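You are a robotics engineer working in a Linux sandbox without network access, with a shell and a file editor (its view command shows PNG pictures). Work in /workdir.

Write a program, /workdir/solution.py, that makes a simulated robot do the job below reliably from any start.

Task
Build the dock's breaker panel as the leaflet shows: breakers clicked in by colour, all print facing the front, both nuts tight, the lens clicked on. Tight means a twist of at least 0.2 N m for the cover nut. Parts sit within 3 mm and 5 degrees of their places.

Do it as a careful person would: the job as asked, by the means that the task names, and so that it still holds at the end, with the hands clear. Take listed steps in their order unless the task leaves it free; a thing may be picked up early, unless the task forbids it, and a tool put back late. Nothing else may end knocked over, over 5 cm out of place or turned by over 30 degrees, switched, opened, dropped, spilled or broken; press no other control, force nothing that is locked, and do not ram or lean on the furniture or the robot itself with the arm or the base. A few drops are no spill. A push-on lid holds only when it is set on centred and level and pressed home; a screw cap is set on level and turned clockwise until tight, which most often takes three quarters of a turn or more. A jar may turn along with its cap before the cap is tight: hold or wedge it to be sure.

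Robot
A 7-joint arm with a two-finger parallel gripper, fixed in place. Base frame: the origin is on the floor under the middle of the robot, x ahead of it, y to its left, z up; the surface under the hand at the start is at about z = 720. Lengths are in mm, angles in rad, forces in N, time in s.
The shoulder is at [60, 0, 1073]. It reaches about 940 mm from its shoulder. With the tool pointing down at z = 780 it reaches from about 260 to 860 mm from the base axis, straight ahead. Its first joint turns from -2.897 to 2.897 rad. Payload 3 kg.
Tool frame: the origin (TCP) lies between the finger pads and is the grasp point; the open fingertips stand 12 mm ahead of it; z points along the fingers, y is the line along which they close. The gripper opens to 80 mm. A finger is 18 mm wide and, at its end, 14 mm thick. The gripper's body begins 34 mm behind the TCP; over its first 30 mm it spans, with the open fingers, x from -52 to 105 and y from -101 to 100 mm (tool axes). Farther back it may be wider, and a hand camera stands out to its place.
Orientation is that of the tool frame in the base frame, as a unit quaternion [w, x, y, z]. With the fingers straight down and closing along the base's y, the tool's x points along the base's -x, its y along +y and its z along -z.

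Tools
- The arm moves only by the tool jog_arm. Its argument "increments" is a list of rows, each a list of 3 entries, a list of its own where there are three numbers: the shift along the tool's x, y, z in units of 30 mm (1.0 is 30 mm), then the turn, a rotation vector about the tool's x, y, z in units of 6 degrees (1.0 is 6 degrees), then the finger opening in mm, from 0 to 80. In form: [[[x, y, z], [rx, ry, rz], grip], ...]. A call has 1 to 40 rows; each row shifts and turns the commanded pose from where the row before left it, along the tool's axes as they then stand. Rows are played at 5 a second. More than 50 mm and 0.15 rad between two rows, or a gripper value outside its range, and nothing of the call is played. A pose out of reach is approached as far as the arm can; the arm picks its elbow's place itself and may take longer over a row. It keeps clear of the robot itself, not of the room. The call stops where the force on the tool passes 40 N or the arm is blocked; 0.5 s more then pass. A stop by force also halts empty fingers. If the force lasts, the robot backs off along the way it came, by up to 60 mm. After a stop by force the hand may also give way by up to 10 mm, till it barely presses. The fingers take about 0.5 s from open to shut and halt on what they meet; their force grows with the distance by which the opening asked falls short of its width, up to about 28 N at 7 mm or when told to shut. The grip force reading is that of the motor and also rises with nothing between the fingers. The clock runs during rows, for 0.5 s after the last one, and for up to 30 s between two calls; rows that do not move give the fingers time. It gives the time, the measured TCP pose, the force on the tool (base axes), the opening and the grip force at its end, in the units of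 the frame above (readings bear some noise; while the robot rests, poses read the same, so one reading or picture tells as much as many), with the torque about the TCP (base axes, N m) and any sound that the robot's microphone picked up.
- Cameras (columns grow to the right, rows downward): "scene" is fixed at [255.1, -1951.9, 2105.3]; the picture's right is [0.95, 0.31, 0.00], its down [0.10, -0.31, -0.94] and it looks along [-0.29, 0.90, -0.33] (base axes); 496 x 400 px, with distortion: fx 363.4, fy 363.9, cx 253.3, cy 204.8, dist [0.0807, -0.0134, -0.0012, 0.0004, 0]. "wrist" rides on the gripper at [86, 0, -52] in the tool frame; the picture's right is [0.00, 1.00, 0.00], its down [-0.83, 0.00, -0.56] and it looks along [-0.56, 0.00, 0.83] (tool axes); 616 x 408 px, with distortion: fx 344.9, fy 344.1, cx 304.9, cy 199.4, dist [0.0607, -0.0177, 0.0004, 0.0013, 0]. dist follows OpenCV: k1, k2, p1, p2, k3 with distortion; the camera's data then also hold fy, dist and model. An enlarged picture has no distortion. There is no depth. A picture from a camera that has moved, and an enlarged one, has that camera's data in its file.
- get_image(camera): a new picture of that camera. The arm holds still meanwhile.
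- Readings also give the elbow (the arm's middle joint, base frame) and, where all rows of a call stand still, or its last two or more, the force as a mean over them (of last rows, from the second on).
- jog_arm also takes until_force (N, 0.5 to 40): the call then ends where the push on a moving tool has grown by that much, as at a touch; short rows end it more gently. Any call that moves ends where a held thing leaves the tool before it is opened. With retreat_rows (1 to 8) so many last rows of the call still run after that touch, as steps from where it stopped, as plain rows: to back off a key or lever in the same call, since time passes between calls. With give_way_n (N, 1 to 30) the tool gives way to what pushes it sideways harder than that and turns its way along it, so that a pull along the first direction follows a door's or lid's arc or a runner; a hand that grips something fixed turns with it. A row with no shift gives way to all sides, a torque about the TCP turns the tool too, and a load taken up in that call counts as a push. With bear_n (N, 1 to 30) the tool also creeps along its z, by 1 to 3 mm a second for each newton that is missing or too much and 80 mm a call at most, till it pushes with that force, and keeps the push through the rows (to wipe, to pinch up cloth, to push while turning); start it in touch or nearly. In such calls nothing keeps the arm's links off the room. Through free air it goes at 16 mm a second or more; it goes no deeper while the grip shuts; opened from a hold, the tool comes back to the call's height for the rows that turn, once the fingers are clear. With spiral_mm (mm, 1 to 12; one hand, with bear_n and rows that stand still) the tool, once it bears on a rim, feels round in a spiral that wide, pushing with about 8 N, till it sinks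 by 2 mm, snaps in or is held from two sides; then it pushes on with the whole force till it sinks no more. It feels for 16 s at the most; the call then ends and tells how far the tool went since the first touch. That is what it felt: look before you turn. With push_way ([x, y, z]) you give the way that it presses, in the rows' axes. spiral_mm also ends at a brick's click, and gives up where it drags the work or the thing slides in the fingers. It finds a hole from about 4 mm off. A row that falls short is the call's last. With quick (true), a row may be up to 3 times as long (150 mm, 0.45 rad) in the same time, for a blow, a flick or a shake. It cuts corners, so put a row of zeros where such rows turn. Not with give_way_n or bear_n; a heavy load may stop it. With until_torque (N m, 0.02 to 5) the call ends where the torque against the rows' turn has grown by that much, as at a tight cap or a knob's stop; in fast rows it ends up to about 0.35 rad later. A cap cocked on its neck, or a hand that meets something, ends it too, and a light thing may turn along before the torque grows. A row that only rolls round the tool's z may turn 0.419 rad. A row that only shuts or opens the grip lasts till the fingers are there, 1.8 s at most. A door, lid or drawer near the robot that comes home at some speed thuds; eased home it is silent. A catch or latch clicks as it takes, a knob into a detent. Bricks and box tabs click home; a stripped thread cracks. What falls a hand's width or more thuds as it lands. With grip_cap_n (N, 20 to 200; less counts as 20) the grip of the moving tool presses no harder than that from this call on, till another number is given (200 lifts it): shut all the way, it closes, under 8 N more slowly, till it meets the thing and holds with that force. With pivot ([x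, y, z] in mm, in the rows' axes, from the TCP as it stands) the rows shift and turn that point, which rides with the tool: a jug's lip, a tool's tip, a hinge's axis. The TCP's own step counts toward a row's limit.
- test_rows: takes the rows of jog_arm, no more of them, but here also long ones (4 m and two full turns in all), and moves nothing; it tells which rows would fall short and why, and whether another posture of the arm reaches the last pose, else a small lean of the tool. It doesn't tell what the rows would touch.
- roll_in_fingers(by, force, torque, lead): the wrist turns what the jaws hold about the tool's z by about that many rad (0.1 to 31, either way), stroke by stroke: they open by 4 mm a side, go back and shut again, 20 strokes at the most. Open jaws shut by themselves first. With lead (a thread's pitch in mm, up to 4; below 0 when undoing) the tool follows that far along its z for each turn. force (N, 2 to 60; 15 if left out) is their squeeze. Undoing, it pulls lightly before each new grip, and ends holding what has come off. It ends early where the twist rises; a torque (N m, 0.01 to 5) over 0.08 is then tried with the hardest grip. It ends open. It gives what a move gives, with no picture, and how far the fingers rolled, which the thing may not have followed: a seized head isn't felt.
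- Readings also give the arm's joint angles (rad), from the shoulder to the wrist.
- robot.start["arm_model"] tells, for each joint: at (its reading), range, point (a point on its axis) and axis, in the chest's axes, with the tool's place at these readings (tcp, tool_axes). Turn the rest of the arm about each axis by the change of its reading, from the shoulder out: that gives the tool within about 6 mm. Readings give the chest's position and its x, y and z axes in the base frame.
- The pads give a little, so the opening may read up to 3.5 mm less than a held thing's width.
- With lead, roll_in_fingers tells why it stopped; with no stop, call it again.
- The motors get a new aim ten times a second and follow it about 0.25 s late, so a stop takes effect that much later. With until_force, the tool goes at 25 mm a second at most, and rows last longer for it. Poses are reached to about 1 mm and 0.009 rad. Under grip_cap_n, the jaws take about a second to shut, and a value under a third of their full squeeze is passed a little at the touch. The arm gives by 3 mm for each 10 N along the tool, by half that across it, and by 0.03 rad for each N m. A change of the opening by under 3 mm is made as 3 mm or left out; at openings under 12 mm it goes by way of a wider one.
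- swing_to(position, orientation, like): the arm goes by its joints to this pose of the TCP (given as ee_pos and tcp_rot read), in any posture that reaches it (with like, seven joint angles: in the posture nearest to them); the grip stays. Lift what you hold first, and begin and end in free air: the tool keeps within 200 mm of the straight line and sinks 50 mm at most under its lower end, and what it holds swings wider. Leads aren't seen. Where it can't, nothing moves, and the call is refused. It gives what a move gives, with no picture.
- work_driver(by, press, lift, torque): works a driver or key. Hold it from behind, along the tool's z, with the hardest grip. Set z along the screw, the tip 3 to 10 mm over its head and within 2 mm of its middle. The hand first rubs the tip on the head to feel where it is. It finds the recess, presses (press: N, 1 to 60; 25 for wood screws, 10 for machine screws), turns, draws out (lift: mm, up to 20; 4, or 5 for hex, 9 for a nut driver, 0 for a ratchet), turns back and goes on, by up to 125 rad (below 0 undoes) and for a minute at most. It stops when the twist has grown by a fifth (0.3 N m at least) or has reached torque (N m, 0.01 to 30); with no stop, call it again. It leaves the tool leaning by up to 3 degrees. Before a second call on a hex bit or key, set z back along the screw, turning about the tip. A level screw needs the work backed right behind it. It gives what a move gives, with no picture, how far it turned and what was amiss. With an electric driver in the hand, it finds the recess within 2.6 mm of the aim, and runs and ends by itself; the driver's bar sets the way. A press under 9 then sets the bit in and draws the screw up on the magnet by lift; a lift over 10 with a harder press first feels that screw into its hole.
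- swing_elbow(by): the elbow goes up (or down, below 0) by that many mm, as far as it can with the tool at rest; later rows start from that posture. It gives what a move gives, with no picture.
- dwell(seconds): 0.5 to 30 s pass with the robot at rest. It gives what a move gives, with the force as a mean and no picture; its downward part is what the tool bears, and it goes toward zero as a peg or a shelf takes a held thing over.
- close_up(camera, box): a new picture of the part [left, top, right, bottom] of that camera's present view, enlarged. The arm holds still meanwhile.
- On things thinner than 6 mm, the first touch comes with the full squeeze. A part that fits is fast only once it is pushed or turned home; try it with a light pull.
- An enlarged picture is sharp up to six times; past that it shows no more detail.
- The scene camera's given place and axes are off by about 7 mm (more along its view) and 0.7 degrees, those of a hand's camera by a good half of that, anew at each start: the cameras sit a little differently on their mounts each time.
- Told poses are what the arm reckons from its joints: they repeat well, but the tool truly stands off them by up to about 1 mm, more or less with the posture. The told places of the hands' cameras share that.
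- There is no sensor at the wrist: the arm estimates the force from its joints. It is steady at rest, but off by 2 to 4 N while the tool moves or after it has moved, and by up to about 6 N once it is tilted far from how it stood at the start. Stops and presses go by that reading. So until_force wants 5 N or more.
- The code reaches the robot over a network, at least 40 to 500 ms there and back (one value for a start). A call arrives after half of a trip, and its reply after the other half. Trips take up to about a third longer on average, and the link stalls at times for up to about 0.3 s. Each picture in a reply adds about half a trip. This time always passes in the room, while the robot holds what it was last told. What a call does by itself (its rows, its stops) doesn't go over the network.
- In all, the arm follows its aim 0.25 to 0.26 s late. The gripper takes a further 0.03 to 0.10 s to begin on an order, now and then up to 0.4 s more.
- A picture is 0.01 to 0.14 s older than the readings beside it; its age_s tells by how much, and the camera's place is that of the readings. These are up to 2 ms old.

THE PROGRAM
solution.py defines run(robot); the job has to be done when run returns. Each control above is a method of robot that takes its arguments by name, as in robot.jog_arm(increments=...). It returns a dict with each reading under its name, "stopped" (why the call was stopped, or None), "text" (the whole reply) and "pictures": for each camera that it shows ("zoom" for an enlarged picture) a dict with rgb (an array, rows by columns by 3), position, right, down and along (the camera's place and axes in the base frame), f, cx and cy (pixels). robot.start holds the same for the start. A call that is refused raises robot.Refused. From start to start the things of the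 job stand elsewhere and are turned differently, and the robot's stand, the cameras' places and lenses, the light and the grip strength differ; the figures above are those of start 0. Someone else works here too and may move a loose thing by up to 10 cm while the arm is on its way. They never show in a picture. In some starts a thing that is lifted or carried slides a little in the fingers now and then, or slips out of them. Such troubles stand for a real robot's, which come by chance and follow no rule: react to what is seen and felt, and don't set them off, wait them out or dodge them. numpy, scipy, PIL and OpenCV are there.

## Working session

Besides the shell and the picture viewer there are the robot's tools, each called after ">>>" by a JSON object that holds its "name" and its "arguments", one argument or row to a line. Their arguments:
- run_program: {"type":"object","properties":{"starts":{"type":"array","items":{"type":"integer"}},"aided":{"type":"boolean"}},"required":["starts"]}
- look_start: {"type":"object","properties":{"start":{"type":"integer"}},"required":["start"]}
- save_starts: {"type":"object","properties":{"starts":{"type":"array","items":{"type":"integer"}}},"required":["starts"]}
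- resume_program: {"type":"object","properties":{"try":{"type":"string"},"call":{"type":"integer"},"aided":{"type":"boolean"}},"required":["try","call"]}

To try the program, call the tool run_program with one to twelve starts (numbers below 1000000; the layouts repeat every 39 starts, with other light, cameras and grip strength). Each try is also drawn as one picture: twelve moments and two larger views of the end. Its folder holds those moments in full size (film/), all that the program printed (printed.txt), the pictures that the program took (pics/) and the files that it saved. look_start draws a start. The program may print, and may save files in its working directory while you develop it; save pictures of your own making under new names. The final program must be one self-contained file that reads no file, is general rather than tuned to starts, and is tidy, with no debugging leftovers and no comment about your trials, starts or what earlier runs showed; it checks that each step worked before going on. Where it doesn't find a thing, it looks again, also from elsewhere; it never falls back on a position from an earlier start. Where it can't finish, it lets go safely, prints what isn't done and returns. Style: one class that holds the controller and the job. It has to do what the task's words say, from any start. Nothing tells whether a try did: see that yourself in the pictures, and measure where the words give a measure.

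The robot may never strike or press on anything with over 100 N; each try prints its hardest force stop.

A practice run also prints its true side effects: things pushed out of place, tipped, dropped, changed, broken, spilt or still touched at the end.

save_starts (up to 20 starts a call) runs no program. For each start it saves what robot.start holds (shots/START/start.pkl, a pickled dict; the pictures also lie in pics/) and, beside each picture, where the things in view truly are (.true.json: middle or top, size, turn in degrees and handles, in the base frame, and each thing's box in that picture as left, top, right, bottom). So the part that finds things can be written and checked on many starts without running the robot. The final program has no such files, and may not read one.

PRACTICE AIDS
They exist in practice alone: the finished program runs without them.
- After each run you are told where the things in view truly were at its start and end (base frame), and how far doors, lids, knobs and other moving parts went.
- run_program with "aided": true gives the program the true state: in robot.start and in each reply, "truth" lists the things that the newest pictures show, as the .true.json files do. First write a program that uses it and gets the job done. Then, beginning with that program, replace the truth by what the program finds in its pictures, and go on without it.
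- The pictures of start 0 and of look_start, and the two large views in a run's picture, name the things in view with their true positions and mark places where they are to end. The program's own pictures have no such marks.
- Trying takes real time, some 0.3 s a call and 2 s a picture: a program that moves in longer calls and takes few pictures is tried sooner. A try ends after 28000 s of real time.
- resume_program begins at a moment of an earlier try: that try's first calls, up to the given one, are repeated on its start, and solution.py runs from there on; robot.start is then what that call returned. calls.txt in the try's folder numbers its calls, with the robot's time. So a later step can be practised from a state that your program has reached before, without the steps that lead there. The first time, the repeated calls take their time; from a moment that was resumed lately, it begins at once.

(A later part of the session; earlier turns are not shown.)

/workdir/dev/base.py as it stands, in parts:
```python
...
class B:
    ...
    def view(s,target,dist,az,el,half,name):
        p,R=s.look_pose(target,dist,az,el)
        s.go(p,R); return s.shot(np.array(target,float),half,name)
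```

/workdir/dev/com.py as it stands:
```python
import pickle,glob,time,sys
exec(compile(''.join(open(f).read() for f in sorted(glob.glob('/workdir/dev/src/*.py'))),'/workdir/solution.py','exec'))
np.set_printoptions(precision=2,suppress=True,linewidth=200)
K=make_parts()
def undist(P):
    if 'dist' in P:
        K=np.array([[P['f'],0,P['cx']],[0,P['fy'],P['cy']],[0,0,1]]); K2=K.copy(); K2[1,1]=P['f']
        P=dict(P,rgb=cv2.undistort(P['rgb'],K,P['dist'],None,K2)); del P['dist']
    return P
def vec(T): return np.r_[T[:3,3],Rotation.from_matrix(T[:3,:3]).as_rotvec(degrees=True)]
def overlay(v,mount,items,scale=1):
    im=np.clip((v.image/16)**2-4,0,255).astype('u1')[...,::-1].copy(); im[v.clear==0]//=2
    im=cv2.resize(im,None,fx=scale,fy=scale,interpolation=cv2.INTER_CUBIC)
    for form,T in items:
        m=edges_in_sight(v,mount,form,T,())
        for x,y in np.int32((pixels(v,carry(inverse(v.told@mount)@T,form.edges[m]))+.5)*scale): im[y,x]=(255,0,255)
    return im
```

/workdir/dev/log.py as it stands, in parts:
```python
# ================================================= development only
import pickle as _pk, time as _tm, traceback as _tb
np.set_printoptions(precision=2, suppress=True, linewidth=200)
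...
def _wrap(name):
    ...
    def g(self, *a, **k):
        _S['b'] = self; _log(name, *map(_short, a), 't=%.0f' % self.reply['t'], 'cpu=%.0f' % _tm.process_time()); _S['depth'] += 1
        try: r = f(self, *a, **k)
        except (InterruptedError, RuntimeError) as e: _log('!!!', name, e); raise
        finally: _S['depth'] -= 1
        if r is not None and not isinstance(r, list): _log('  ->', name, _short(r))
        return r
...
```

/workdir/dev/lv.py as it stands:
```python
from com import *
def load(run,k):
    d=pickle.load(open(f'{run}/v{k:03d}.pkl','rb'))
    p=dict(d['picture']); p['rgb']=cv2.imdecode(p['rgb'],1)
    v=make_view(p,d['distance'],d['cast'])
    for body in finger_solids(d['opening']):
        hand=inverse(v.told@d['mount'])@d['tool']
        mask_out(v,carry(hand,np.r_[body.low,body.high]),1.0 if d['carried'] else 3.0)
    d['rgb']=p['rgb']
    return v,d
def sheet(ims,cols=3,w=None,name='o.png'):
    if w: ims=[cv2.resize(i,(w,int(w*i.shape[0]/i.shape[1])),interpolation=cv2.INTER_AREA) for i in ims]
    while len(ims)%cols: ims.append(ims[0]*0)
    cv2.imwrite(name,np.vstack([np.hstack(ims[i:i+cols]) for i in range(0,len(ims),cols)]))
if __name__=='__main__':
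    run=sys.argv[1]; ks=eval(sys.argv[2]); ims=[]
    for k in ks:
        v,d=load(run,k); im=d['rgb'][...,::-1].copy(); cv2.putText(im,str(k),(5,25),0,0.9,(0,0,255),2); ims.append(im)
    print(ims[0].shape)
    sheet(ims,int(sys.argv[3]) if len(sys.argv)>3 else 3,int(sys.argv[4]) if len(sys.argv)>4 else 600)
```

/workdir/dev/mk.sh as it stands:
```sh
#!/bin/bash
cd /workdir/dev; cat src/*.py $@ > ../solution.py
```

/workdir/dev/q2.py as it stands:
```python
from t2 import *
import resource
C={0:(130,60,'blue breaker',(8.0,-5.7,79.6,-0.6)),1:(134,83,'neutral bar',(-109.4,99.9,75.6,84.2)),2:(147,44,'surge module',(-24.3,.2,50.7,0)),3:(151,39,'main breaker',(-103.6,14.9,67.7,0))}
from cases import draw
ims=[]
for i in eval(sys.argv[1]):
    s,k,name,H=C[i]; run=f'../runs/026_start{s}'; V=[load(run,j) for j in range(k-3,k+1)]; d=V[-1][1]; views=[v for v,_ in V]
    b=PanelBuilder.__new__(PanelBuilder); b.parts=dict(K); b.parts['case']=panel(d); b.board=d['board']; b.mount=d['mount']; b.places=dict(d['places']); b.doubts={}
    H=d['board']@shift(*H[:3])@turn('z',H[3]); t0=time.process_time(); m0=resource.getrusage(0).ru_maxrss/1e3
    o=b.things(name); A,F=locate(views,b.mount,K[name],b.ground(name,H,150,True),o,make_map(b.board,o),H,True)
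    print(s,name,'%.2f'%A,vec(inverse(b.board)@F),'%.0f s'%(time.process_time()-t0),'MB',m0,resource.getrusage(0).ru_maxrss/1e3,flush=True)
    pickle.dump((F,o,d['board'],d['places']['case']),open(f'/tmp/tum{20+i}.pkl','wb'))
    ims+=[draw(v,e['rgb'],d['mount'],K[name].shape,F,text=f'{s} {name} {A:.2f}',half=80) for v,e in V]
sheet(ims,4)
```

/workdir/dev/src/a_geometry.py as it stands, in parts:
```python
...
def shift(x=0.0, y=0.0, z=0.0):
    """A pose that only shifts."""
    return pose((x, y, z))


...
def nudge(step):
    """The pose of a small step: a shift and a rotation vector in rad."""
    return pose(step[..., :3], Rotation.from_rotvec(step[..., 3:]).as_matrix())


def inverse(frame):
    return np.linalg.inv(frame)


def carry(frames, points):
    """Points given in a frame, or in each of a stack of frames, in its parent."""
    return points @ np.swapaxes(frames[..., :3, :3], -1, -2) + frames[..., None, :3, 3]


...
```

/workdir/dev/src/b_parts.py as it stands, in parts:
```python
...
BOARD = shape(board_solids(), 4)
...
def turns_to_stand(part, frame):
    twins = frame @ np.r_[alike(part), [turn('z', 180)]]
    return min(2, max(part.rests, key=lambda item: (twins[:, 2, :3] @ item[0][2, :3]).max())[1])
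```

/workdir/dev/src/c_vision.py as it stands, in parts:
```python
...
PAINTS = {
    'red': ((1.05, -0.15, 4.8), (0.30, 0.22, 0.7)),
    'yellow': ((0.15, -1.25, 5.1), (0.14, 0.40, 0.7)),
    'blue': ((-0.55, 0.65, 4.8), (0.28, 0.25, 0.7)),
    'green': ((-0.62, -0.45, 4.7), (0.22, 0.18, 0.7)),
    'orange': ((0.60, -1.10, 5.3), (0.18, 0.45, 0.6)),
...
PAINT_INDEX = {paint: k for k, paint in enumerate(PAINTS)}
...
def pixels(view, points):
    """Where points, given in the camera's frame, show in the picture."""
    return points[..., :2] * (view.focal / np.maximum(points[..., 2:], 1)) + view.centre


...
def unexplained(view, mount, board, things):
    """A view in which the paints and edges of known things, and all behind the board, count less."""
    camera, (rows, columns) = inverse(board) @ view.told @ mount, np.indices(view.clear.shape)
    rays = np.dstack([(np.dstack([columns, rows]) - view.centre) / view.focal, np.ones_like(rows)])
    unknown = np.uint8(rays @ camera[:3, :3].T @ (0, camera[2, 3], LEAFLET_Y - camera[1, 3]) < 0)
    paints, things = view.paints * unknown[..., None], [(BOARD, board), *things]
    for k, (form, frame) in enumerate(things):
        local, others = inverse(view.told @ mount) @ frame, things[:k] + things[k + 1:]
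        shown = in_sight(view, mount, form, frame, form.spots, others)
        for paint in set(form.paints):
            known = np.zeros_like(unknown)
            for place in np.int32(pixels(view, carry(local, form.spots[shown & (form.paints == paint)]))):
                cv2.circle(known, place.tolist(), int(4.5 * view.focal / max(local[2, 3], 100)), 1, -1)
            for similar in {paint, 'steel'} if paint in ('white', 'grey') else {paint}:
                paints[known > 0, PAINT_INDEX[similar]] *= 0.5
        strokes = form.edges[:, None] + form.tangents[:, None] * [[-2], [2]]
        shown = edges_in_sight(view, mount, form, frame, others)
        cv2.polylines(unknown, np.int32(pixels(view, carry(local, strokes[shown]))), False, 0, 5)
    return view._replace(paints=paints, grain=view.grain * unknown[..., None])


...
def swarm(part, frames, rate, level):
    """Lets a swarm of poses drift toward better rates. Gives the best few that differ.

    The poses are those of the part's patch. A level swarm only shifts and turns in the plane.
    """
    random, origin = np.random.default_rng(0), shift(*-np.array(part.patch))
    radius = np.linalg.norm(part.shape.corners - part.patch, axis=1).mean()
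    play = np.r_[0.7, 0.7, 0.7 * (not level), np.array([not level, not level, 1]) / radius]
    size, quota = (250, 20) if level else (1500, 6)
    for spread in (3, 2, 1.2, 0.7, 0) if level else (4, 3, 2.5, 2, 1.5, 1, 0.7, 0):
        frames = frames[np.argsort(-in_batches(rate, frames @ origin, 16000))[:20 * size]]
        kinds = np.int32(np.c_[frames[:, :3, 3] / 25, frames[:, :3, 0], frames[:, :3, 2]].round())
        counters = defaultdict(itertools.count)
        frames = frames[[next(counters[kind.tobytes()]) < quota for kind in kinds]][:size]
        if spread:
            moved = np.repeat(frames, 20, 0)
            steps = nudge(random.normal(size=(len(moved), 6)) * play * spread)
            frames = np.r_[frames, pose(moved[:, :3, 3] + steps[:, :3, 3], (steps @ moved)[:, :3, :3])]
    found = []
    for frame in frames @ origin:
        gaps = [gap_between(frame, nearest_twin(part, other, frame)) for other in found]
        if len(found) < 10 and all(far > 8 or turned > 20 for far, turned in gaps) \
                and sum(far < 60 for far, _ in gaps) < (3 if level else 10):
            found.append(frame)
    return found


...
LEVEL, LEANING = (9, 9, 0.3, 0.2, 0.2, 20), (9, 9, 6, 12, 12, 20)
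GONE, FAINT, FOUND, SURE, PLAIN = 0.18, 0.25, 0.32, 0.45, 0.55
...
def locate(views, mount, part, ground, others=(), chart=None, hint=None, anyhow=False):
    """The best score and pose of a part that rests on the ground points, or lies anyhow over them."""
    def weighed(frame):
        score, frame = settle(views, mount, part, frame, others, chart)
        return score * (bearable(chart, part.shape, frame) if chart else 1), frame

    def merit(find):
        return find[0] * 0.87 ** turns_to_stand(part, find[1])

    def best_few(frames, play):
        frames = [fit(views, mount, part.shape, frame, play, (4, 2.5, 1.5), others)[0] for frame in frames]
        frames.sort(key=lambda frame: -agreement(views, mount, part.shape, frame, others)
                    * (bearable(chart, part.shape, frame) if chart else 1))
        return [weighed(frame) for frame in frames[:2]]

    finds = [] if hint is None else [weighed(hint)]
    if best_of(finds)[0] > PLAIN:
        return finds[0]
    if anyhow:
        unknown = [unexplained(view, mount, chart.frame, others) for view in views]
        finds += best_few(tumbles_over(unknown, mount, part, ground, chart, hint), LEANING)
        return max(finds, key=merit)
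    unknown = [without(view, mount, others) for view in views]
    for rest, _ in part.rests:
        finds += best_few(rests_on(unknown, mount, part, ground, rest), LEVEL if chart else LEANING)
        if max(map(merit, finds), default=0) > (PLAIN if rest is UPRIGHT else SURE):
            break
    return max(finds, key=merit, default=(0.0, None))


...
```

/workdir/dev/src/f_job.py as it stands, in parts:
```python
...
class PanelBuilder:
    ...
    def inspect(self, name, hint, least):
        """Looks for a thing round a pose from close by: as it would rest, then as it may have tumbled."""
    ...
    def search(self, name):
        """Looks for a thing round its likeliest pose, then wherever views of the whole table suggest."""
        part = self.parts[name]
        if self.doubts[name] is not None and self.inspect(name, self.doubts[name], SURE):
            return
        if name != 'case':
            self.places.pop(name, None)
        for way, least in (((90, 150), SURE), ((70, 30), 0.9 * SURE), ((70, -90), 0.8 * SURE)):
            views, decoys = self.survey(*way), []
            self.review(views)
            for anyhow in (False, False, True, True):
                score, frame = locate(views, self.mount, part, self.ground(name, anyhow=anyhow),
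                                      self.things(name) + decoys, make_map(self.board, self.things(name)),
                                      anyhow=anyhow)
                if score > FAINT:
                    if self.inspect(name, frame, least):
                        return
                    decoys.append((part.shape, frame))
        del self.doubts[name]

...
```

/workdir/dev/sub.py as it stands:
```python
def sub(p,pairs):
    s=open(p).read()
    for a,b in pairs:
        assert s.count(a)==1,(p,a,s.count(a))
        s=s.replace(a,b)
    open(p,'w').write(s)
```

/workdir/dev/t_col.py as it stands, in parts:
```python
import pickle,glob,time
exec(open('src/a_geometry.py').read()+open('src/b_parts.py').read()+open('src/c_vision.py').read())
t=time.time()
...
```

View /workdir/dev/o.png

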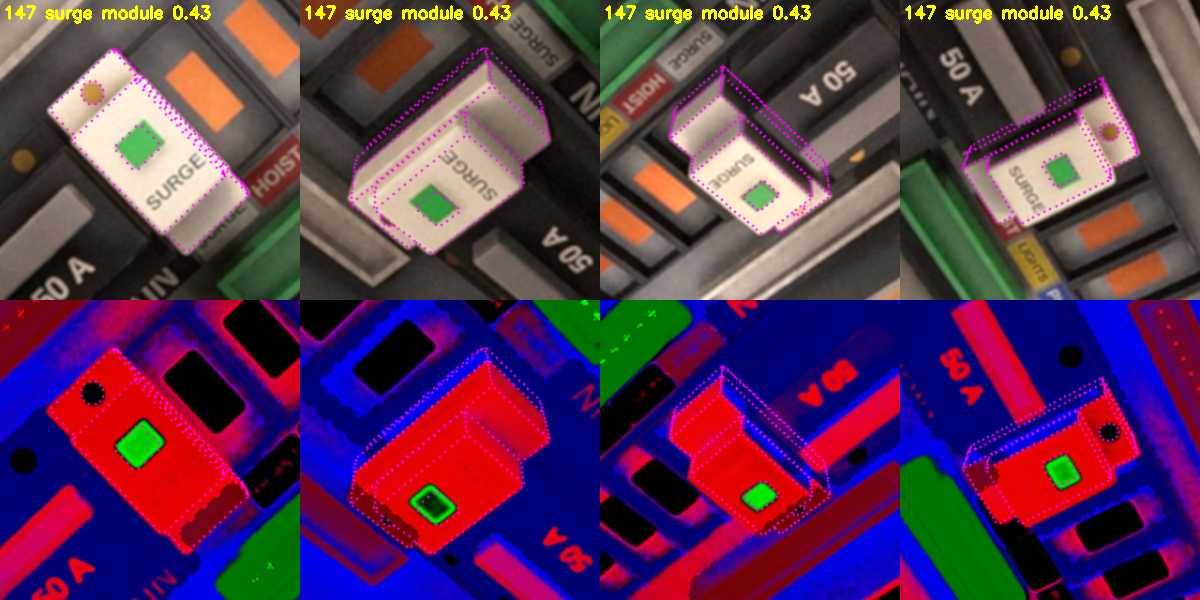

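```bash
cd /workdir/dev; cp -r src src_026; python3 - <<'E'
from sub import sub
sub('src/c_vision.py',[("""    paints, things = view.paints * unknown[..., None], [(BOARD, board), *things]
""","""    known, things = np.zeros((len(PAINTS), *unknown.shape), np.uint8), [(BOARD, board), *things]
"""),("""        for paint in set(form.paints):
            known = np.zeros_like(unknown)
            for place in np.int32(pixels(view, carry(local, form.spots[shown & (form.paints == paint)]))):
                cv2.circle(known, place.tolist(), int(4.5 * view.focal / max(local[2, 3], 100)), 1, -1)
            for similar in {paint, 'steel'} if paint in ('white', 'grey') else {paint}:
                paints[known > 0, PAINT_INDEX[similar]] *= 0.5
""","""        radius = int(4.5 * view.focal / max(local[2, 3], 100))
        for paint, place in zip(form.paints[shown], np.int32(pixels(view, carry(local, form.spots[shown])))):
            cv2.circle(known[PAINT_INDEX[paint]], place.tolist(), radius, 1, -1)
"""),("""    return view._replace(paints=paints, grain=view.grain * unknown[..., None])
""","""    paints = odds / (odds + 1 + (odds * np.moveaxis(known, 0, 2)).sum(2, keepdims=True))
    return view._replace(paints=paints, grain=view.grain * unknown[..., None])
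"""),
("""    known, things = np""","""    odds = view.paints / (1 - view.paints) * unknown[..., None]
    known, things = np"""),
("""        return max(finds, key=merit)
""","""        for steps in np.random.default_rng(0).normal(0, [1.5] * 3 + [0.12] * 3, (2, 16, 6)):
            patch = max(finds, key=merit)[1] @ shift(*part.patch)
            finds += best_few(patch @ nudge(steps) @ inverse(shift(*part.patch)), LEANING)
        return max(finds, key=merit)
"""),
("(3 if level else 10)","(3 if level else 6)")])
E
(OMP_NUM_THREADS=1 python3 tum.py "range(12)" o2.png > a.txt 2>&1 &) ; OMP_NUM_THREADS=1 python3 q2.py "range(4)";  OMP_NUM_THREADS=1 python3 tum.py "range(12,20)" o3.png; cat a.txt
```

```text
130 blue breaker 0.58 [ 57.12 -74.12  23.32 -77.44 -56.98 -59.26] 44 s MB 241.332 503.036
134 neutral bar 0.59 [-113.7    93.51   28.05  -26.96   27.28   88.36] 35 s MB 503.036 518.752
147 surge module 0.43 [-24.56   0.43  10.36   0.82   1.78   0.03] 44 s MB 518.752 518.752
151 main breaker 0.50 [ -28.94   27.39   53.5  -179.78    0.38   -1.89] 49 s MB 518.752 519.52
12 102 150 cover 0.67 1.00 [85.94 38.66 54.24 -0.41 -0.09  0.1 ] 26 s
13 103 41 surge module 0.62 1.00 [-285.97   42.2    37.64  152.43   37.16  -63.91] 17 s
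14 103 199 lens 0.67 1.00 [ 62.62  48.03  11.65 -48.91   6.92 -90.97] 13 s
15 104 135 cover 0.65 1.00 [157.31  50.64  33.04   0.18  15.77  -1.32] 23 s
16 105 103 yellow breaker 0.70 1.00 [-207.63   -0.73   40.09   74.67 -104.08    7.33] 15 s
17 105 177 ground bar 0.41 1.00 [-18.39 -67.5   34.72 164.86   0.13   1.  ] 20 s
18 105 204 neutral bar 0.57 1.00 [-31.74  40.19  22.2   24.23 109.42 117.05] 21 s
19 105 253 cover 0.72 1.00 [138.74  42.26  37.72  -1.    16.4   -6.84] 27 s
0 100 37 main breaker 0.58 1.00 [-83.64  -1.64  12.54   0.57   0.22  30.65] 20 s
1 100 79 green breaker 0.59 1.00 [ 11.89  32.25  42.2  -86.28   4.39  -3.75] 19 s
2 103 90 blue breaker 0.56 1.00 [-21.7   18.82  35.01 -70.17  -7.71   3.67] 20 s
3 103 108 green breaker 0.66 1.00 [ 62.83 -45.88  23.48  -1.36  64.61 -63.32] 15 s
4 104 67 blue breaker 0.54 1.00 [ 62.29 -36.01  31.53  79.76  51.48  51.37] 17 s
5 104 94 green breaker 0.62 1.00 [ 57.35   9.66  12.92   3.27 -11.57  -1.63] 20 s
6 105 37 main breaker 0.61 1.00 [-71.77   2.02  36.96  35.92 -84.6   35.86] 20 s
7 105 70 red breaker 0.59 1.00 [  35.89   29.12   49.98   18.35 -150.34   50.8 ] 19 s
8 100 104 neutral bar 0.57 1.00 [144.63   2.87  35.75 -95.14  47.36 -14.46] 23 s
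9 100 129 cover 0.72 1.00 [209.7   61.9   28.33  -0.05  13.39   0.71] 27 s
10 101 112 cover 0.68 1.00 [25.26 14.82 52.29  6.28  2.35  0.8 ] 27 s
11 102 116 neutral bar 0.65 1.00 [ -58.87   34.65    4.04    0.21   -2.9  -178.69] 21 s
```

View /workdir/dev/o.png

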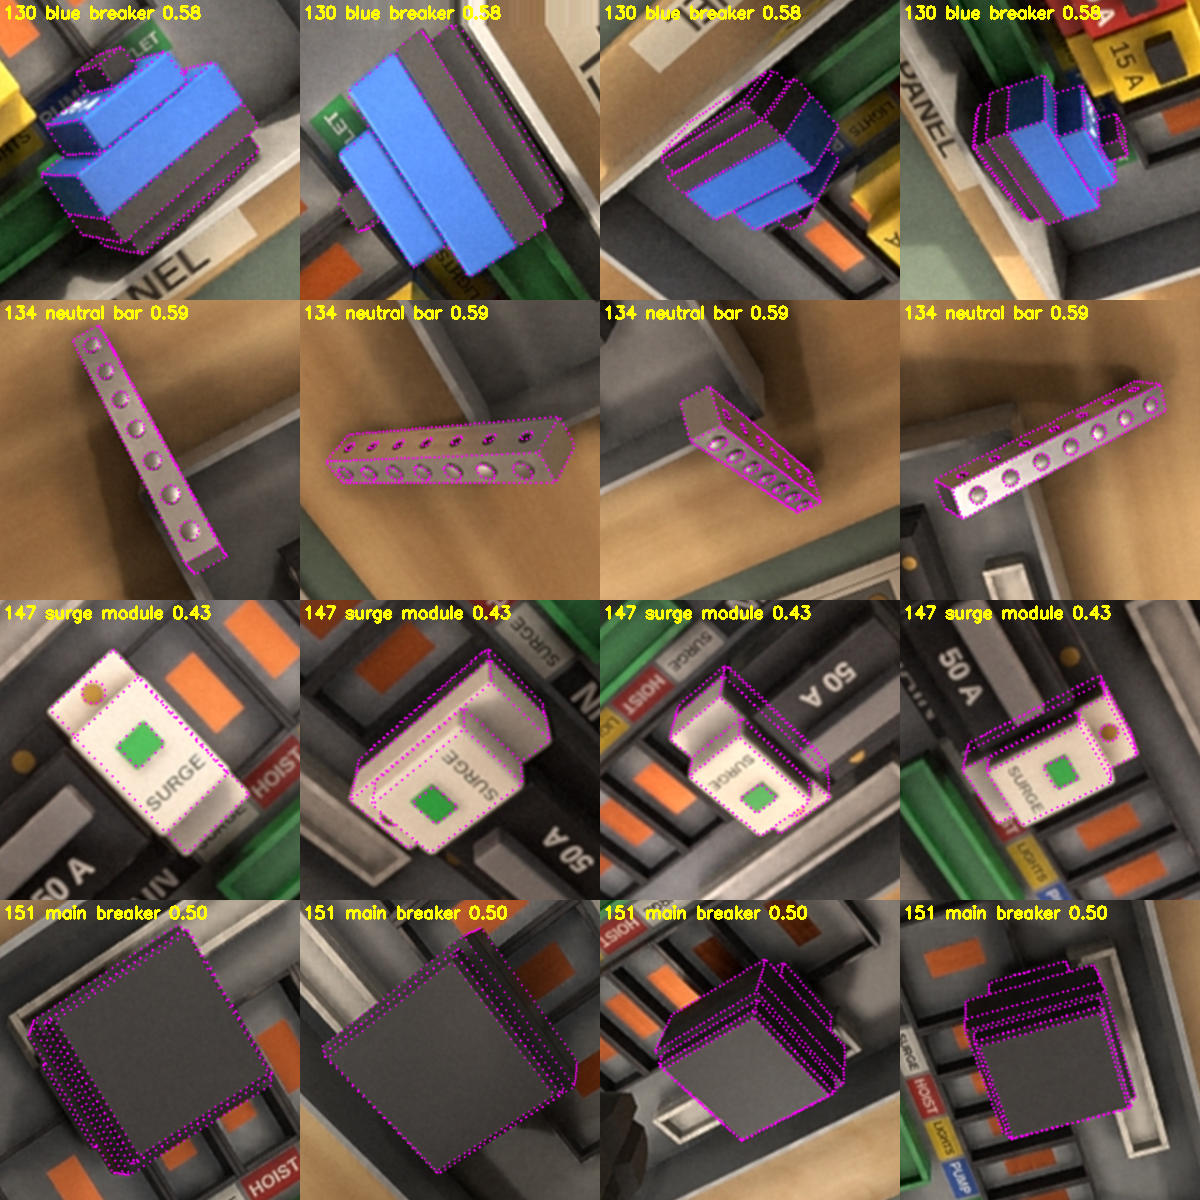

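```bash
cd /workdir/dev; python3 - <<'E'
from sub import sub
sub('src/f_job.py',[("self.inspect(name, self.doubts[name], SURE):","self.inspect(name, self.doubts[name], 0.9 * SURE):"),
("""        for way, least in (((90, 150), SURE), ((70, 30), 0.9 * SURE), ((70, -90), 0.8 * SURE)):
""","""        for way, share in (((90, 150), 0.9), ((70, 30), 0.85), ((70, -90), 0.8)):
"""),("if self.inspect(name, frame, least):","if self.inspect(name, frame, share * SURE):")])
sub('log.py',[("'cpu=%.0f' % _tm.process_time())","'cpu=%.0f' % _tm.process_time(), 'MB=%.0f' % (_rs.getrusage(0).ru_maxrss / 1e3))"),("import pickle as _pk,","import resource as _rs, pickle as _pk,")])
E
for s in 141 148 150 153; do echo == $s; grep -n -B6 -A8 '!!! pick\|!!! insert' ../runs/026_start$s/log.txt | grep -v "^--" | cut -c1-170; done; ./mk.sh log.py
(nohup bash -c 'while true; do echo $(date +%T) $(free -m | awk "/Mem/{print \$3}") $(ps -eo rss,comm --sort=-rss | awk "NR>1 && \$1>100000{printf \"%d \", \$1/1000}"); sleep 20; done' > /tmp/mem.txt 2>&1 &)
```

```text
== 141
74-  next_move main breaker 0 t=141 cpu=79
75-    -> next_move Move(w33 o44 seat=seat goal(-63.5 0.0 4.4 y-0.0 t0.0))
76-  pick main breaker Move(w33 o44 seat=seat goal(-63.5 0.0 4.4 y-0.0 t0.0)) t=141 cpu=80
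77-    v35 locate main breaker 0.61 (-334.4 24.9 0.4 y-0.1 t0.2) moved 0.9 0
78-    ! stopped in row 6: touch  (-334.6 25.2 60.9 y0.0 t179.6) op 43.9  
79-    ! stopped in row 1: touch  (-334.6 25.2 60.9 y0.0 t179.7) op 44.2  
80:    !!! pick the fingers met something
81-  search main breaker t=154 cpu=80
82-    inspect main breaker (-334.4 24.9 0.4 y-0.1 t0.2) 0.45 t=154 cpu=80
83-      v37 locate main breaker 0.62 (-334.7 -4.9 0.5 y1.4 t0.3) moved 29.9 1
84-      -> inspect True
85-  next_move main breaker 1 t=159 cpu=83
86-    -> next_move Move(w33 o44 seat=seat goal(-63.5 0.0 4.4 y-0.0 t0.0))
87-  pick main breaker Move(w33 o44 seat=seat goal(-63.5 0.0 4.4 y-0.0 t0.0)) t=159 cpu=84
88-    v38 locate main breaker 0.61 (-334.3 -5.1 0.6 y1.2 t0.3) moved 0.4 0
== 148
232-  next_move neutral bar 0 t=528 cpu=91
233-    -> next_move Move(w12 o23 seat=seat goal(-0.3 55.9 12.0 y0.1 t0.1))
234-  pick neutral bar Move(w12 o23 seat=seat goal(-0.3 55.9 12.0 y0.1 t0.1)) t=528 cpu=91
235-    v68 locate neutral bar 0.72 (-345.1 119.5 0.2 y149.2 t0.4) moved 0.9 0
236-  insert (-44.8 -565.2 -716.9 y90.0 t0.0) t=543 cpu=92
237-    ! the held thing left the tool  (-95.4 105.1 95.6 y-132.3 t179.8) op 0.0  
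238:    !!! insert it slipped out of the fingers
239-  search neutral bar t=549 cpu=92
240-    inspect neutral bar (-95.4 105.2 75.6 y47.7 t0.2) 0.45 t=549 cpu=92
241-      v70 locate neutral bar 0.63 (-110.8 108.5 0.5 y-132.9 t0.1) moved 76.7 1
242-      -> inspect True
243-  next_move neutral bar 1 t=558 cpu=95
244-    -> next_move Move(w12 o23 seat=seat goal(-0.3 55.9 12.0 y0.1 t0.1))
245-  pick neutral bar Move(w12 o23 seat=seat goal(-0.3 55.9 12.0 y0.1 t0.1)) t=558 cpu=95
246-    v71 locate neutral bar 0.69 (-110.8 108.9 0.7 y47.1 t0.1) moved 0.4 0
264-install cover t=594 cpu=98
265-  next_move cover 0 t=594 cpu=98
266-    -> next_move Move(w12 o23 seat=seat goal(-0.1 0.9 36.4 y0.1 t0.0))
267-  pick cover Move(w12 o23 seat=seat goal(-0.1 0.9 36.4 y0.1 t0.0)) t=594 cpu=98
268-    v76 locate cover 0.72 (280.1 60.5 10.0 y0.0 t0.1) moved 0.2 0
269-    ! stopped in row 3: the held thing left the tool  (279.9 14.6 107.5 y-0.1 t179.5) op 0.0  
270:    !!! pick it slipped out of the fingers
271-  search cover t=609 cpu=99
272-    inspect cover (280.2 60.6 89.7 y-0.1 t0.5) 0.45 t=609 cpu=99
273-      v78 locate cover 0.75 (280.1 51.2 9.8 y1.8 t0.1) moved 80.4 2
274-      -> inspect True
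275-  next_move cover 1 t=615 cpu=104
276-    -> next_move Move(w12 o23 seat=seat goal(-0.1 0.9 36.4 y0.1 t0.0))
277-  pick cover Move(w12 o23 seat=seat goal(-0.1 0.9 36.4 y0.1 t0.0)) t=615 cpu=104
278-    v79 locate cover 0.73 (280.3 50.8 10.1 y1.8 t0.1) moved 0.5 0
== 150
233-    off seat [0.12 0.15 0.1  0.11 0.2  0.25] lift 0.2 0.59
234-install neutral bar t=513 cpu=99
235-  next_move neutral bar 0 t=513 cpu=99
236-    -> next_move Move(w12 o23 seat=seat goal(0.1 57.1 11.6 y-0.1 t0.0))
237-  pick neutral bar Move(w12 o23 seat=seat goal(0.1 57.1 11.6 y-0.1 t0.0)) t=513 cpu=100
238-    v69 locate neutral bar 0.54 (-329.4 104.7 0.4 y131.2 t0.1) moved 27.9 0
239:    !!! pick things have been moved
240-  next_move neutral bar 1 t=520 cpu=101
241-    -> next_move Move(w12 o23 seat=seat goal(0.1 57.1 11.6 y179.9 t0.0))
242-  pick neutral bar Move(w12 o23 seat=seat goal(0.1 57.1 11.6 y179.9 t0.0)) t=520 cpu=102
243-    v70 locate neutral bar 0.52 (-348.1 125.7 0.3 y131.2 t0.2) moved 28.1 0
244:    !!! pick things have been moved
245-  next_move neutral bar 2 t=524 cpu=103
246-    -> next_move Move(w12 o23 seat=seat goal(0.1 57.1 11.6 y-0.1 t0.0))
247-  pick neutral bar Move(w12 o23 seat=seat goal(0.1 57.1 11.6 y-0.1 t0.0)) t=524 cpu=104
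248-    v71 locate neutral bar 0.53 (-347.8 125.5 0.3 y131.2 t0.3) moved 0.4 0
249-  insert (-128.4 -674.7 -717.0 y45.0 t0.0) t=538 cpu=105
250-    approach (-128.4 -674.7 -717.0 y45.0 t0.0) 1.5 t=542 cpu=105
251-      v72 held 0.59 [-1.35 -0.34  0.43  0.09  0.01  0.42]
252-      v72 case 0.53 (-0.2 1.6 -0.0 y-0.2 t0.0) True
== 153
91-    off seat [ 0.28 -0.01  0.97  0.09  0.1   0.34] lift 1.1 0.56
92-install surge module t=169 cpu=70
93-  next_move surge module 0 t=169 cpu=70
94-    -> next_move Move(w54 o65 seat=rest goal(229.5 -193.3 2.9 y-148.9 t90.0))
95-  pick surge module Move(w54 o65 seat=rest goal(229.5 -193.3 2.9 y-148.9 t90.0)) t=169 cpu=73
96-    v39 locate surge module 0.69 (-185.0 -139.4 6.5 y88.7 t80.9) moved 0.4 0
97:    !!! pick the fingers missed it
98-  search surge module t=186 cpu=74
99-    inspect surge module (-185.0 -139.4 6.5 y-91.3 t80.9) 0.45 t=186 cpu=74
100-      v41 locate surge module 0.55 (-119.8 -197.5 2.7 y-37.2 t90.0) moved 87.4 37
101-      -> inspect True
102-  next_move surge module 1 t=192 cpu=78
103-    -> next_move Move(w54 o65 seat=rest goal(240.0 -175.0 -9.0 y0.0 t0.0))
104-  pick surge module Move(w54 o65 seat=rest goal(240.0 -175.0 -9.0 y0.0 t0.0)) t=192 cpu=79
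105-    v42 locate surge module 0.56 (-119.5 -197.5 3.0 y29.1 t90.0) moved 0.4 0
```

```bash
cd /workdir/dev; python3 lv.py ../runs/026_start150 "[69,70]" 2 700
```

```text
(411, 616, 3)
```

View /workdir/dev/o.png

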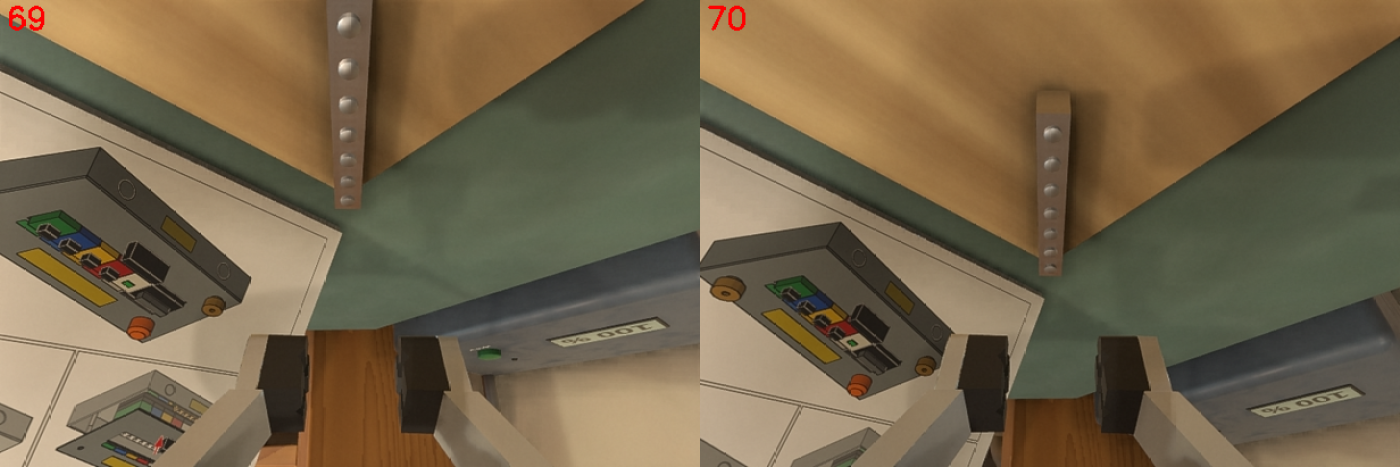

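```bash
cd /workdir/dev; python3 - <<'E'
from sub import sub
sub('src/c_vision.py',[("""        return find[0] * 0.87 ** turns_to_stand(part, find[1])
""","""        expected = hint is not None and find is finds[0]
        return find[0] * 1.1 ** expected * 0.87 ** turns_to_stand(part, find[1])
""")])
E
./mk.sh log.py
```

```text
(no output)
```

>>> {"name": "run_program", "arguments": {
  "starts": [130,134,147,151]
}}

```text
start 130: the program ran to its end; ended at 1030 s after 444 calls; force stops 0; side effects: none; picture: runs/027_start130/film.png
truly, at the start (base frame, mm): neutral bar middle [461.0, 724.0, 737.0], turned 83.0 degrees; ground bar middle [590.0, 621.0, 737.0], turned 143.0 degrees; panel cover middle [810.0, 286.0, 752.0], turned -45.0 degrees; double breaker middle [350.0, 697.0, 753.0], turned -45.0 degrees; surge module middle [508.0, 296.0, 732.0], turned 126.0 degrees; red breaker middle [284.0, 631.0, 753.0], turned -45.0 degrees; yellow breaker middle [404.0, 642.0, 753.0], turned -45.0 degrees; blue breaker middle [321.0, 578.0, 741.0], turned -154.0 degrees; green breaker middle [449.0, 598.0, 753.0], turned -45.0 degrees; cover nut middle [769.0, 146.0, 737.0], turned -45.0 degrees; cover nut middle [719.0, 196.0, 737.0], turned -45.0 degrees; lamp lens middle [648.0, 250.0, 737.0], turned 16.0 degrees; dock panel case middle [569.0, 442.0, 756.0], turned -45.0 degrees; dock panel parts board middle [598.0, 456.0, 729.0], turned -45.0 degrees
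truly, at the end (base frame, mm): panel cover middle [571.0, 443.0, 778.0], turned -46.0 degrees; double breaker middle [526.0, 488.0, 758.0], turned -45.0 degrees; surge module middle [553.0, 461.0, 754.0], turned -45.0 degrees; red breaker middle [571.0, 443.0, 758.0], turned -45.0 degrees; yellow breaker middle [589.0, 425.0, 758.0], turned -45.0 degrees; blue breaker middle [606.0, 407.0, 758.0], turned -45.0 degrees; green breaker middle [624.0, 389.0, 758.0], turned -45.0 degrees; cover nut middle [458.0, 477.0, 776.0], turned -169.0 degrees; cover nut middle [683.0, 409.0, 776.0], turned -159.0 degrees; lamp lens middle [542.0, 547.0, 777.0], turned -98.0 degrees; dock panel case middle [571.0, 443.0, 756.0], turned -45.0 degrees; dock panel parts board middle [598.0, 457.0, 729.0], turned -45.0 degrees; dock panel leaflet middle [655.0, 777.0, 853.0], turned -46.0 degrees; yellow t-shirt middle [946.0, 508.0, 726.0], its own corners (two of the hem, then the upper outer ends) [[741.0, 538.0, 722.0], [976.0, 303.0, 722.0], [980.0, 444.0, 725.0], [886.0, 545.0, 725.0]], the middle of its top edge [876.0, 437.0, 726.0], 52% lying open
truly, parts that move: moth block drawer slides from 0 (shut) to 270 (open) mm: 0 at the start, 0 to 0 on the way, 0 at the end; backup power button slides from 0 (shut) to 4 (open) mm: -0 at the start, -0 to -0 on the way, -0 at the end
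Beginning anew with the surge module: things have been moved.
The panel is built.

start 134: the program ran to its end; ended at 1781 s after 825 calls; force stops 1, the hardest at 40 N; side effects: none; picture: runs/027_start134/film.png
truly, at the start (base frame, mm): neutral bar middle [733.0, 199.0, 737.0], turned 116.0 degrees; ground bar middle [775.0, -24.0, 737.0], turned 120.0 degrees; panel cover middle [675.0, -370.0, 752.0], turned -90.0 degrees; double breaker middle [621.0, 250.0, 753.0], turned 150.0 degrees; surge module middle [484.0, -167.0, 737.0], turned 180.0 degrees; red breaker middle [547.0, 226.0, 741.0], turned 147.0 degrees; yellow breaker middle [640.0, 168.0, 753.0], turned -90.0 degrees; blue breaker middle [547.0, 175.0, 753.0], turned -90.0 degrees; green breaker middle [640.0, 105.0, 753.0], turned -90.0 degrees; cover nut middle [547.0, -440.0, 737.0], turned -90.0 degrees; cover nut middle [547.0, -370.0, 737.0], turned -90.0 degrees; lamp lens middle [537.0, -311.0, 737.0], turned -179.0 degrees
truly, at the end (base frame, mm): panel cover middle [616.0, -90.0, 778.0], turned -90.0 degrees; double breaker middle [615.0, -26.0, 758.0], turned -90.0 degrees; surge module middle [615.0, -64.0, 754.0], turned -90.0 degrees; red breaker middle [615.0, -90.0, 758.0], turned -90.0 degrees; yellow breaker middle [615.0, -115.0, 758.0], turned -90.0 degrees; blue breaker middle [615.0, -140.0, 758.0], turned -90.0 degrees; green breaker middle [615.0, -166.0, 758.0], turned -90.0 degrees; cover nut middle [559.0, 13.0, 776.0], turned -33.0 degrees; cover nut middle [671.0, -193.0, 776.0], turned 138.0 degrees; lamp lens middle [668.0, 5.0, 777.0], turned 46.0 degrees; dock panel case middle [615.0, -90.0, 756.0], turned -90.0 degrees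; dock panel parts board middle [646.0, -100.0, 729.0], turned -90.0 degrees; dock panel leaflet middle [915.0, 84.0, 853.0], turned -91.0 degrees; yellow t-shirt middle [928.0, -310.0, 726.0], its own corners (two of the hem, then the upper outer ends) [[804.0, -144.0, 722.0], [804.0, -476.0, 722.0], [907.0, -379.0, 725.0], [912.0, -241.0, 725.0]], the middle of its top edge [828.0, -310.0, 726.0], 52% lying open
truly, parts that move: moth block drawer slides from 0 (shut) to 270 (open) mm: 0 at the start, 0 to 0 on the way, 0 at the end; soap bar drawer slides from 0 (shut) to 270 (open) mm: 0 at the start, 0 to 0 on the way, 0 at the end
Beginning anew with the main breaker: it slipped out of the fingers.
Beginning anew with the main breaker: it slipped out of the fingers.
Beginning anew with the main breaker: it slipped out of the fingers.
Beginning anew with the yellow breaker: it slipped out of the fingers.
Beginning anew with the ground bar: it has shifted in the fingers.
Beginning anew with the ground bar: it slipped out of the fingers.
Beginning anew with the ground bar: it slipped out of the fingers.
Beginning anew with the ground bar: it slipped out of the fingers.
The panel is built.

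start 147: the program ran to its end; ended at 1504 s after 687 calls; force stops 0; side effects: none; picture: runs/027_start147/film.png
truly, at the start (base frame, mm): neutral bar middle [488.0, 683.0, 737.0], turned -45.0 degrees; ground bar middle [697.0, 510.0, 737.0], turned 175.0 degrees; panel cover middle [880.0, 215.0, 752.0], turned -45.0 degrees; double breaker middle [421.0, 626.0, 753.0], turned -45.0 degrees; surge module middle [454.0, 461.0, 750.0], turned -45.0 degrees; red breaker middle [355.0, 560.0, 753.0], turned -45.0 degrees; yellow breaker middle [475.0, 571.0, 753.0], turned -45.0 degrees; blue breaker middle [425.0, 508.0, 741.0], turned 43.0 degrees; green breaker middle [531.0, 542.0, 741.0], turned -166.0 degrees; cover nut middle [839.0, 75.0, 737.0], turned -45.0 degrees; cover nut middle [790.0, 125.0, 737.0], turned -45.0 degrees; lamp lens middle [728.0, 185.0, 737.0], turned 70.0 degrees
truly, at the end (base frame, mm): panel cover middle [641.0, 372.0, 778.0], turned -45.0 degrees; double breaker middle [596.0, 417.0, 758.0], turned -45.0 degrees; surge module middle [623.0, 390.0, 755.0], turned -45.0 degrees; red breaker middle [641.0, 372.0, 758.0], turned -45.0 degrees; yellow breaker middle [659.0, 354.0, 758.0], turned -45.0 degrees; blue breaker middle [677.0, 336.0, 758.0], turned -45.0 degrees; green breaker middle [695.0, 318.0, 758.0], turned -45.0 degrees; cover nut middle [753.0, 339.0, 776.0], turned -135.0 degrees; cover nut middle [529.0, 405.0, 776.0], turned -169.0 degrees; lamp lens middle [610.0, 476.0, 777.0], turned -64.0 degrees; dock panel case middle [641.0, 372.0, 756.0], turned -45.0 degrees; dock panel parts board middle [669.0, 386.0, 729.0], turned -45.0 degrees; dock panel leaflet middle [708.0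, 723.0, 853.0], turned -43.0 degrees; yellow t-shirt middle [1017.0, 437.0, 726.0], its own corners (two of the hem, then the upper outer ends) [[812.0, 467.0, 722.0], [1047.0, 232.0, 722.0], [1051.0, 374.0, 725.0], [957.0, 474.0, 725.0]], the middle of its top edge [946.0, 366.0, 726.0], 52% lying open
truly, parts that move: backup power button slides from 0 (shut) to 4 (open) mm: -0 at the start, -0 to -0 on the way, -0 at the end; moth block drawer slides from 0 (shut) to 270 (open) mm: 0 at the start, 0 to 0 on the way, 0 at the end
Beginning anew with the main breaker: the fingers met something.
Beginning anew with the yellow breaker: it slipped out of the fingers.
Beginning anew with the yellow breaker: it slipped out of the fingers.
Beginning anew with the yellow breaker: things have been moved.
Beginning anew with the green breaker: it slipped out of the fingers.
Beginning anew with the neutral bar: it slipped out of the fingers.
The panel is built.

start 151: the program ran to its end; ended at 1524 s after 675 calls; force stops 1, the hardest at 40 N; side effects: none; picture: runs/027_start151/film.png
truly, at the start (base frame, mm): neutral bar middle [451.0, 649.0, 737.0], turned 131.0 degrees; ground bar middle [556.0, 560.0, 737.0], turned 169.0 degrees; panel cover middle [810.0, 215.0, 752.0], turned -45.0 degrees; double breaker middle [350.0, 626.0, 753.0], turned -45.0 degrees; surge module middle [417.0, 454.0, 741.0], turned -178.0 degrees; red breaker middle [284.0, 560.0, 753.0], turned -45.0 degrees; yellow breaker middle [400.0, 590.0, 741.0], turned -26.0 degrees; blue breaker middle [334.0, 495.0, 741.0], turned 138.0 degrees; green breaker middle [465.0, 512.0, 741.0], turned -5.0 degrees; cover nut middle [719.0, 125.0, 737.0],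 turned -45.0 degrees; lamp lens middle [670.0, 175.0, 737.0], turned -45.0 degrees; dock panel case middle [569.0, 371.0, 756.0], turned -45.0 degrees; dock panel parts board middle [598.0, 385.0, 729.0], turned -45.0 degrees
truly, at the end (base frame, mm): panel cover middle [571.0, 372.0, 778.0], turned -45.0 degrees; double breaker middle [526.0, 417.0, 758.0], turned -46.0 degrees; surge module middle [553.0, 390.0, 754.0], turned -45.0 degrees; red breaker middle [571.0, 372.0, 758.0], turned -45.0 degrees; yellow breaker middle [589.0, 354.0, 758.0], turned -45.0 degrees; blue breaker middle [607.0, 336.0, 758.0], turned -45.0 degrees; green breaker middle [625.0, 318.0, 758.0], turned -45.0 degrees; cover nut middle [458.0, 405.0, 776.0], turned 177.0 degrees; cover nut middle [683.0, 338.0, 776.0], turned -141.0 degrees; lamp lens middle [540.0, 476.0, 777.0], turned -150.0 degrees; dock panel case middle [571.0, 372.0, 756.0], turned -45.0 degrees; dock panel parts board middle [598.0, 386.0, 729.0], turned -45.0 degrees; dock panel leaflet middle [652.0, 705.0, 853.0], turned -47.0 degrees; yellow t-shirt middle [946.0, 437.0, 726.0], its own corners (two of the hem, then the upper outer ends) [[741.0, 467.0, 722.0], [976.0, 232.0, 722.0], [980.0, 374.0, 725.0], [886.0, 474.0, 725.0]], the middle of its top edge [876.0, 366.0, 726.0], 52% lying open
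truly, parts that move: moth block drawer slides from 0 (shut) to 270 (open) mm: 0 at the start, 0 to 0 on the way, 0 at the end; soap bar drawer slides from 0 (shut) to 270 (open) mm: 0 at the start, 0 to 0 on the way, 0 at the end
Beginning anew with the surge module: the fingers met something.
Beginning anew with the surge module: it slipped out of the fingers.
Beginning anew with the surge module: it slipped out of the fingers.
Beginning anew with the surge module: it slipped out of the fingers.
Beginning anew with the red breaker: it slipped out of the fingers.
Beginning anew with the yellow breaker: it slipped out of the fingers.
Beginning anew with the blue breaker: it slipped out of the fingers.
The panel is built.
```

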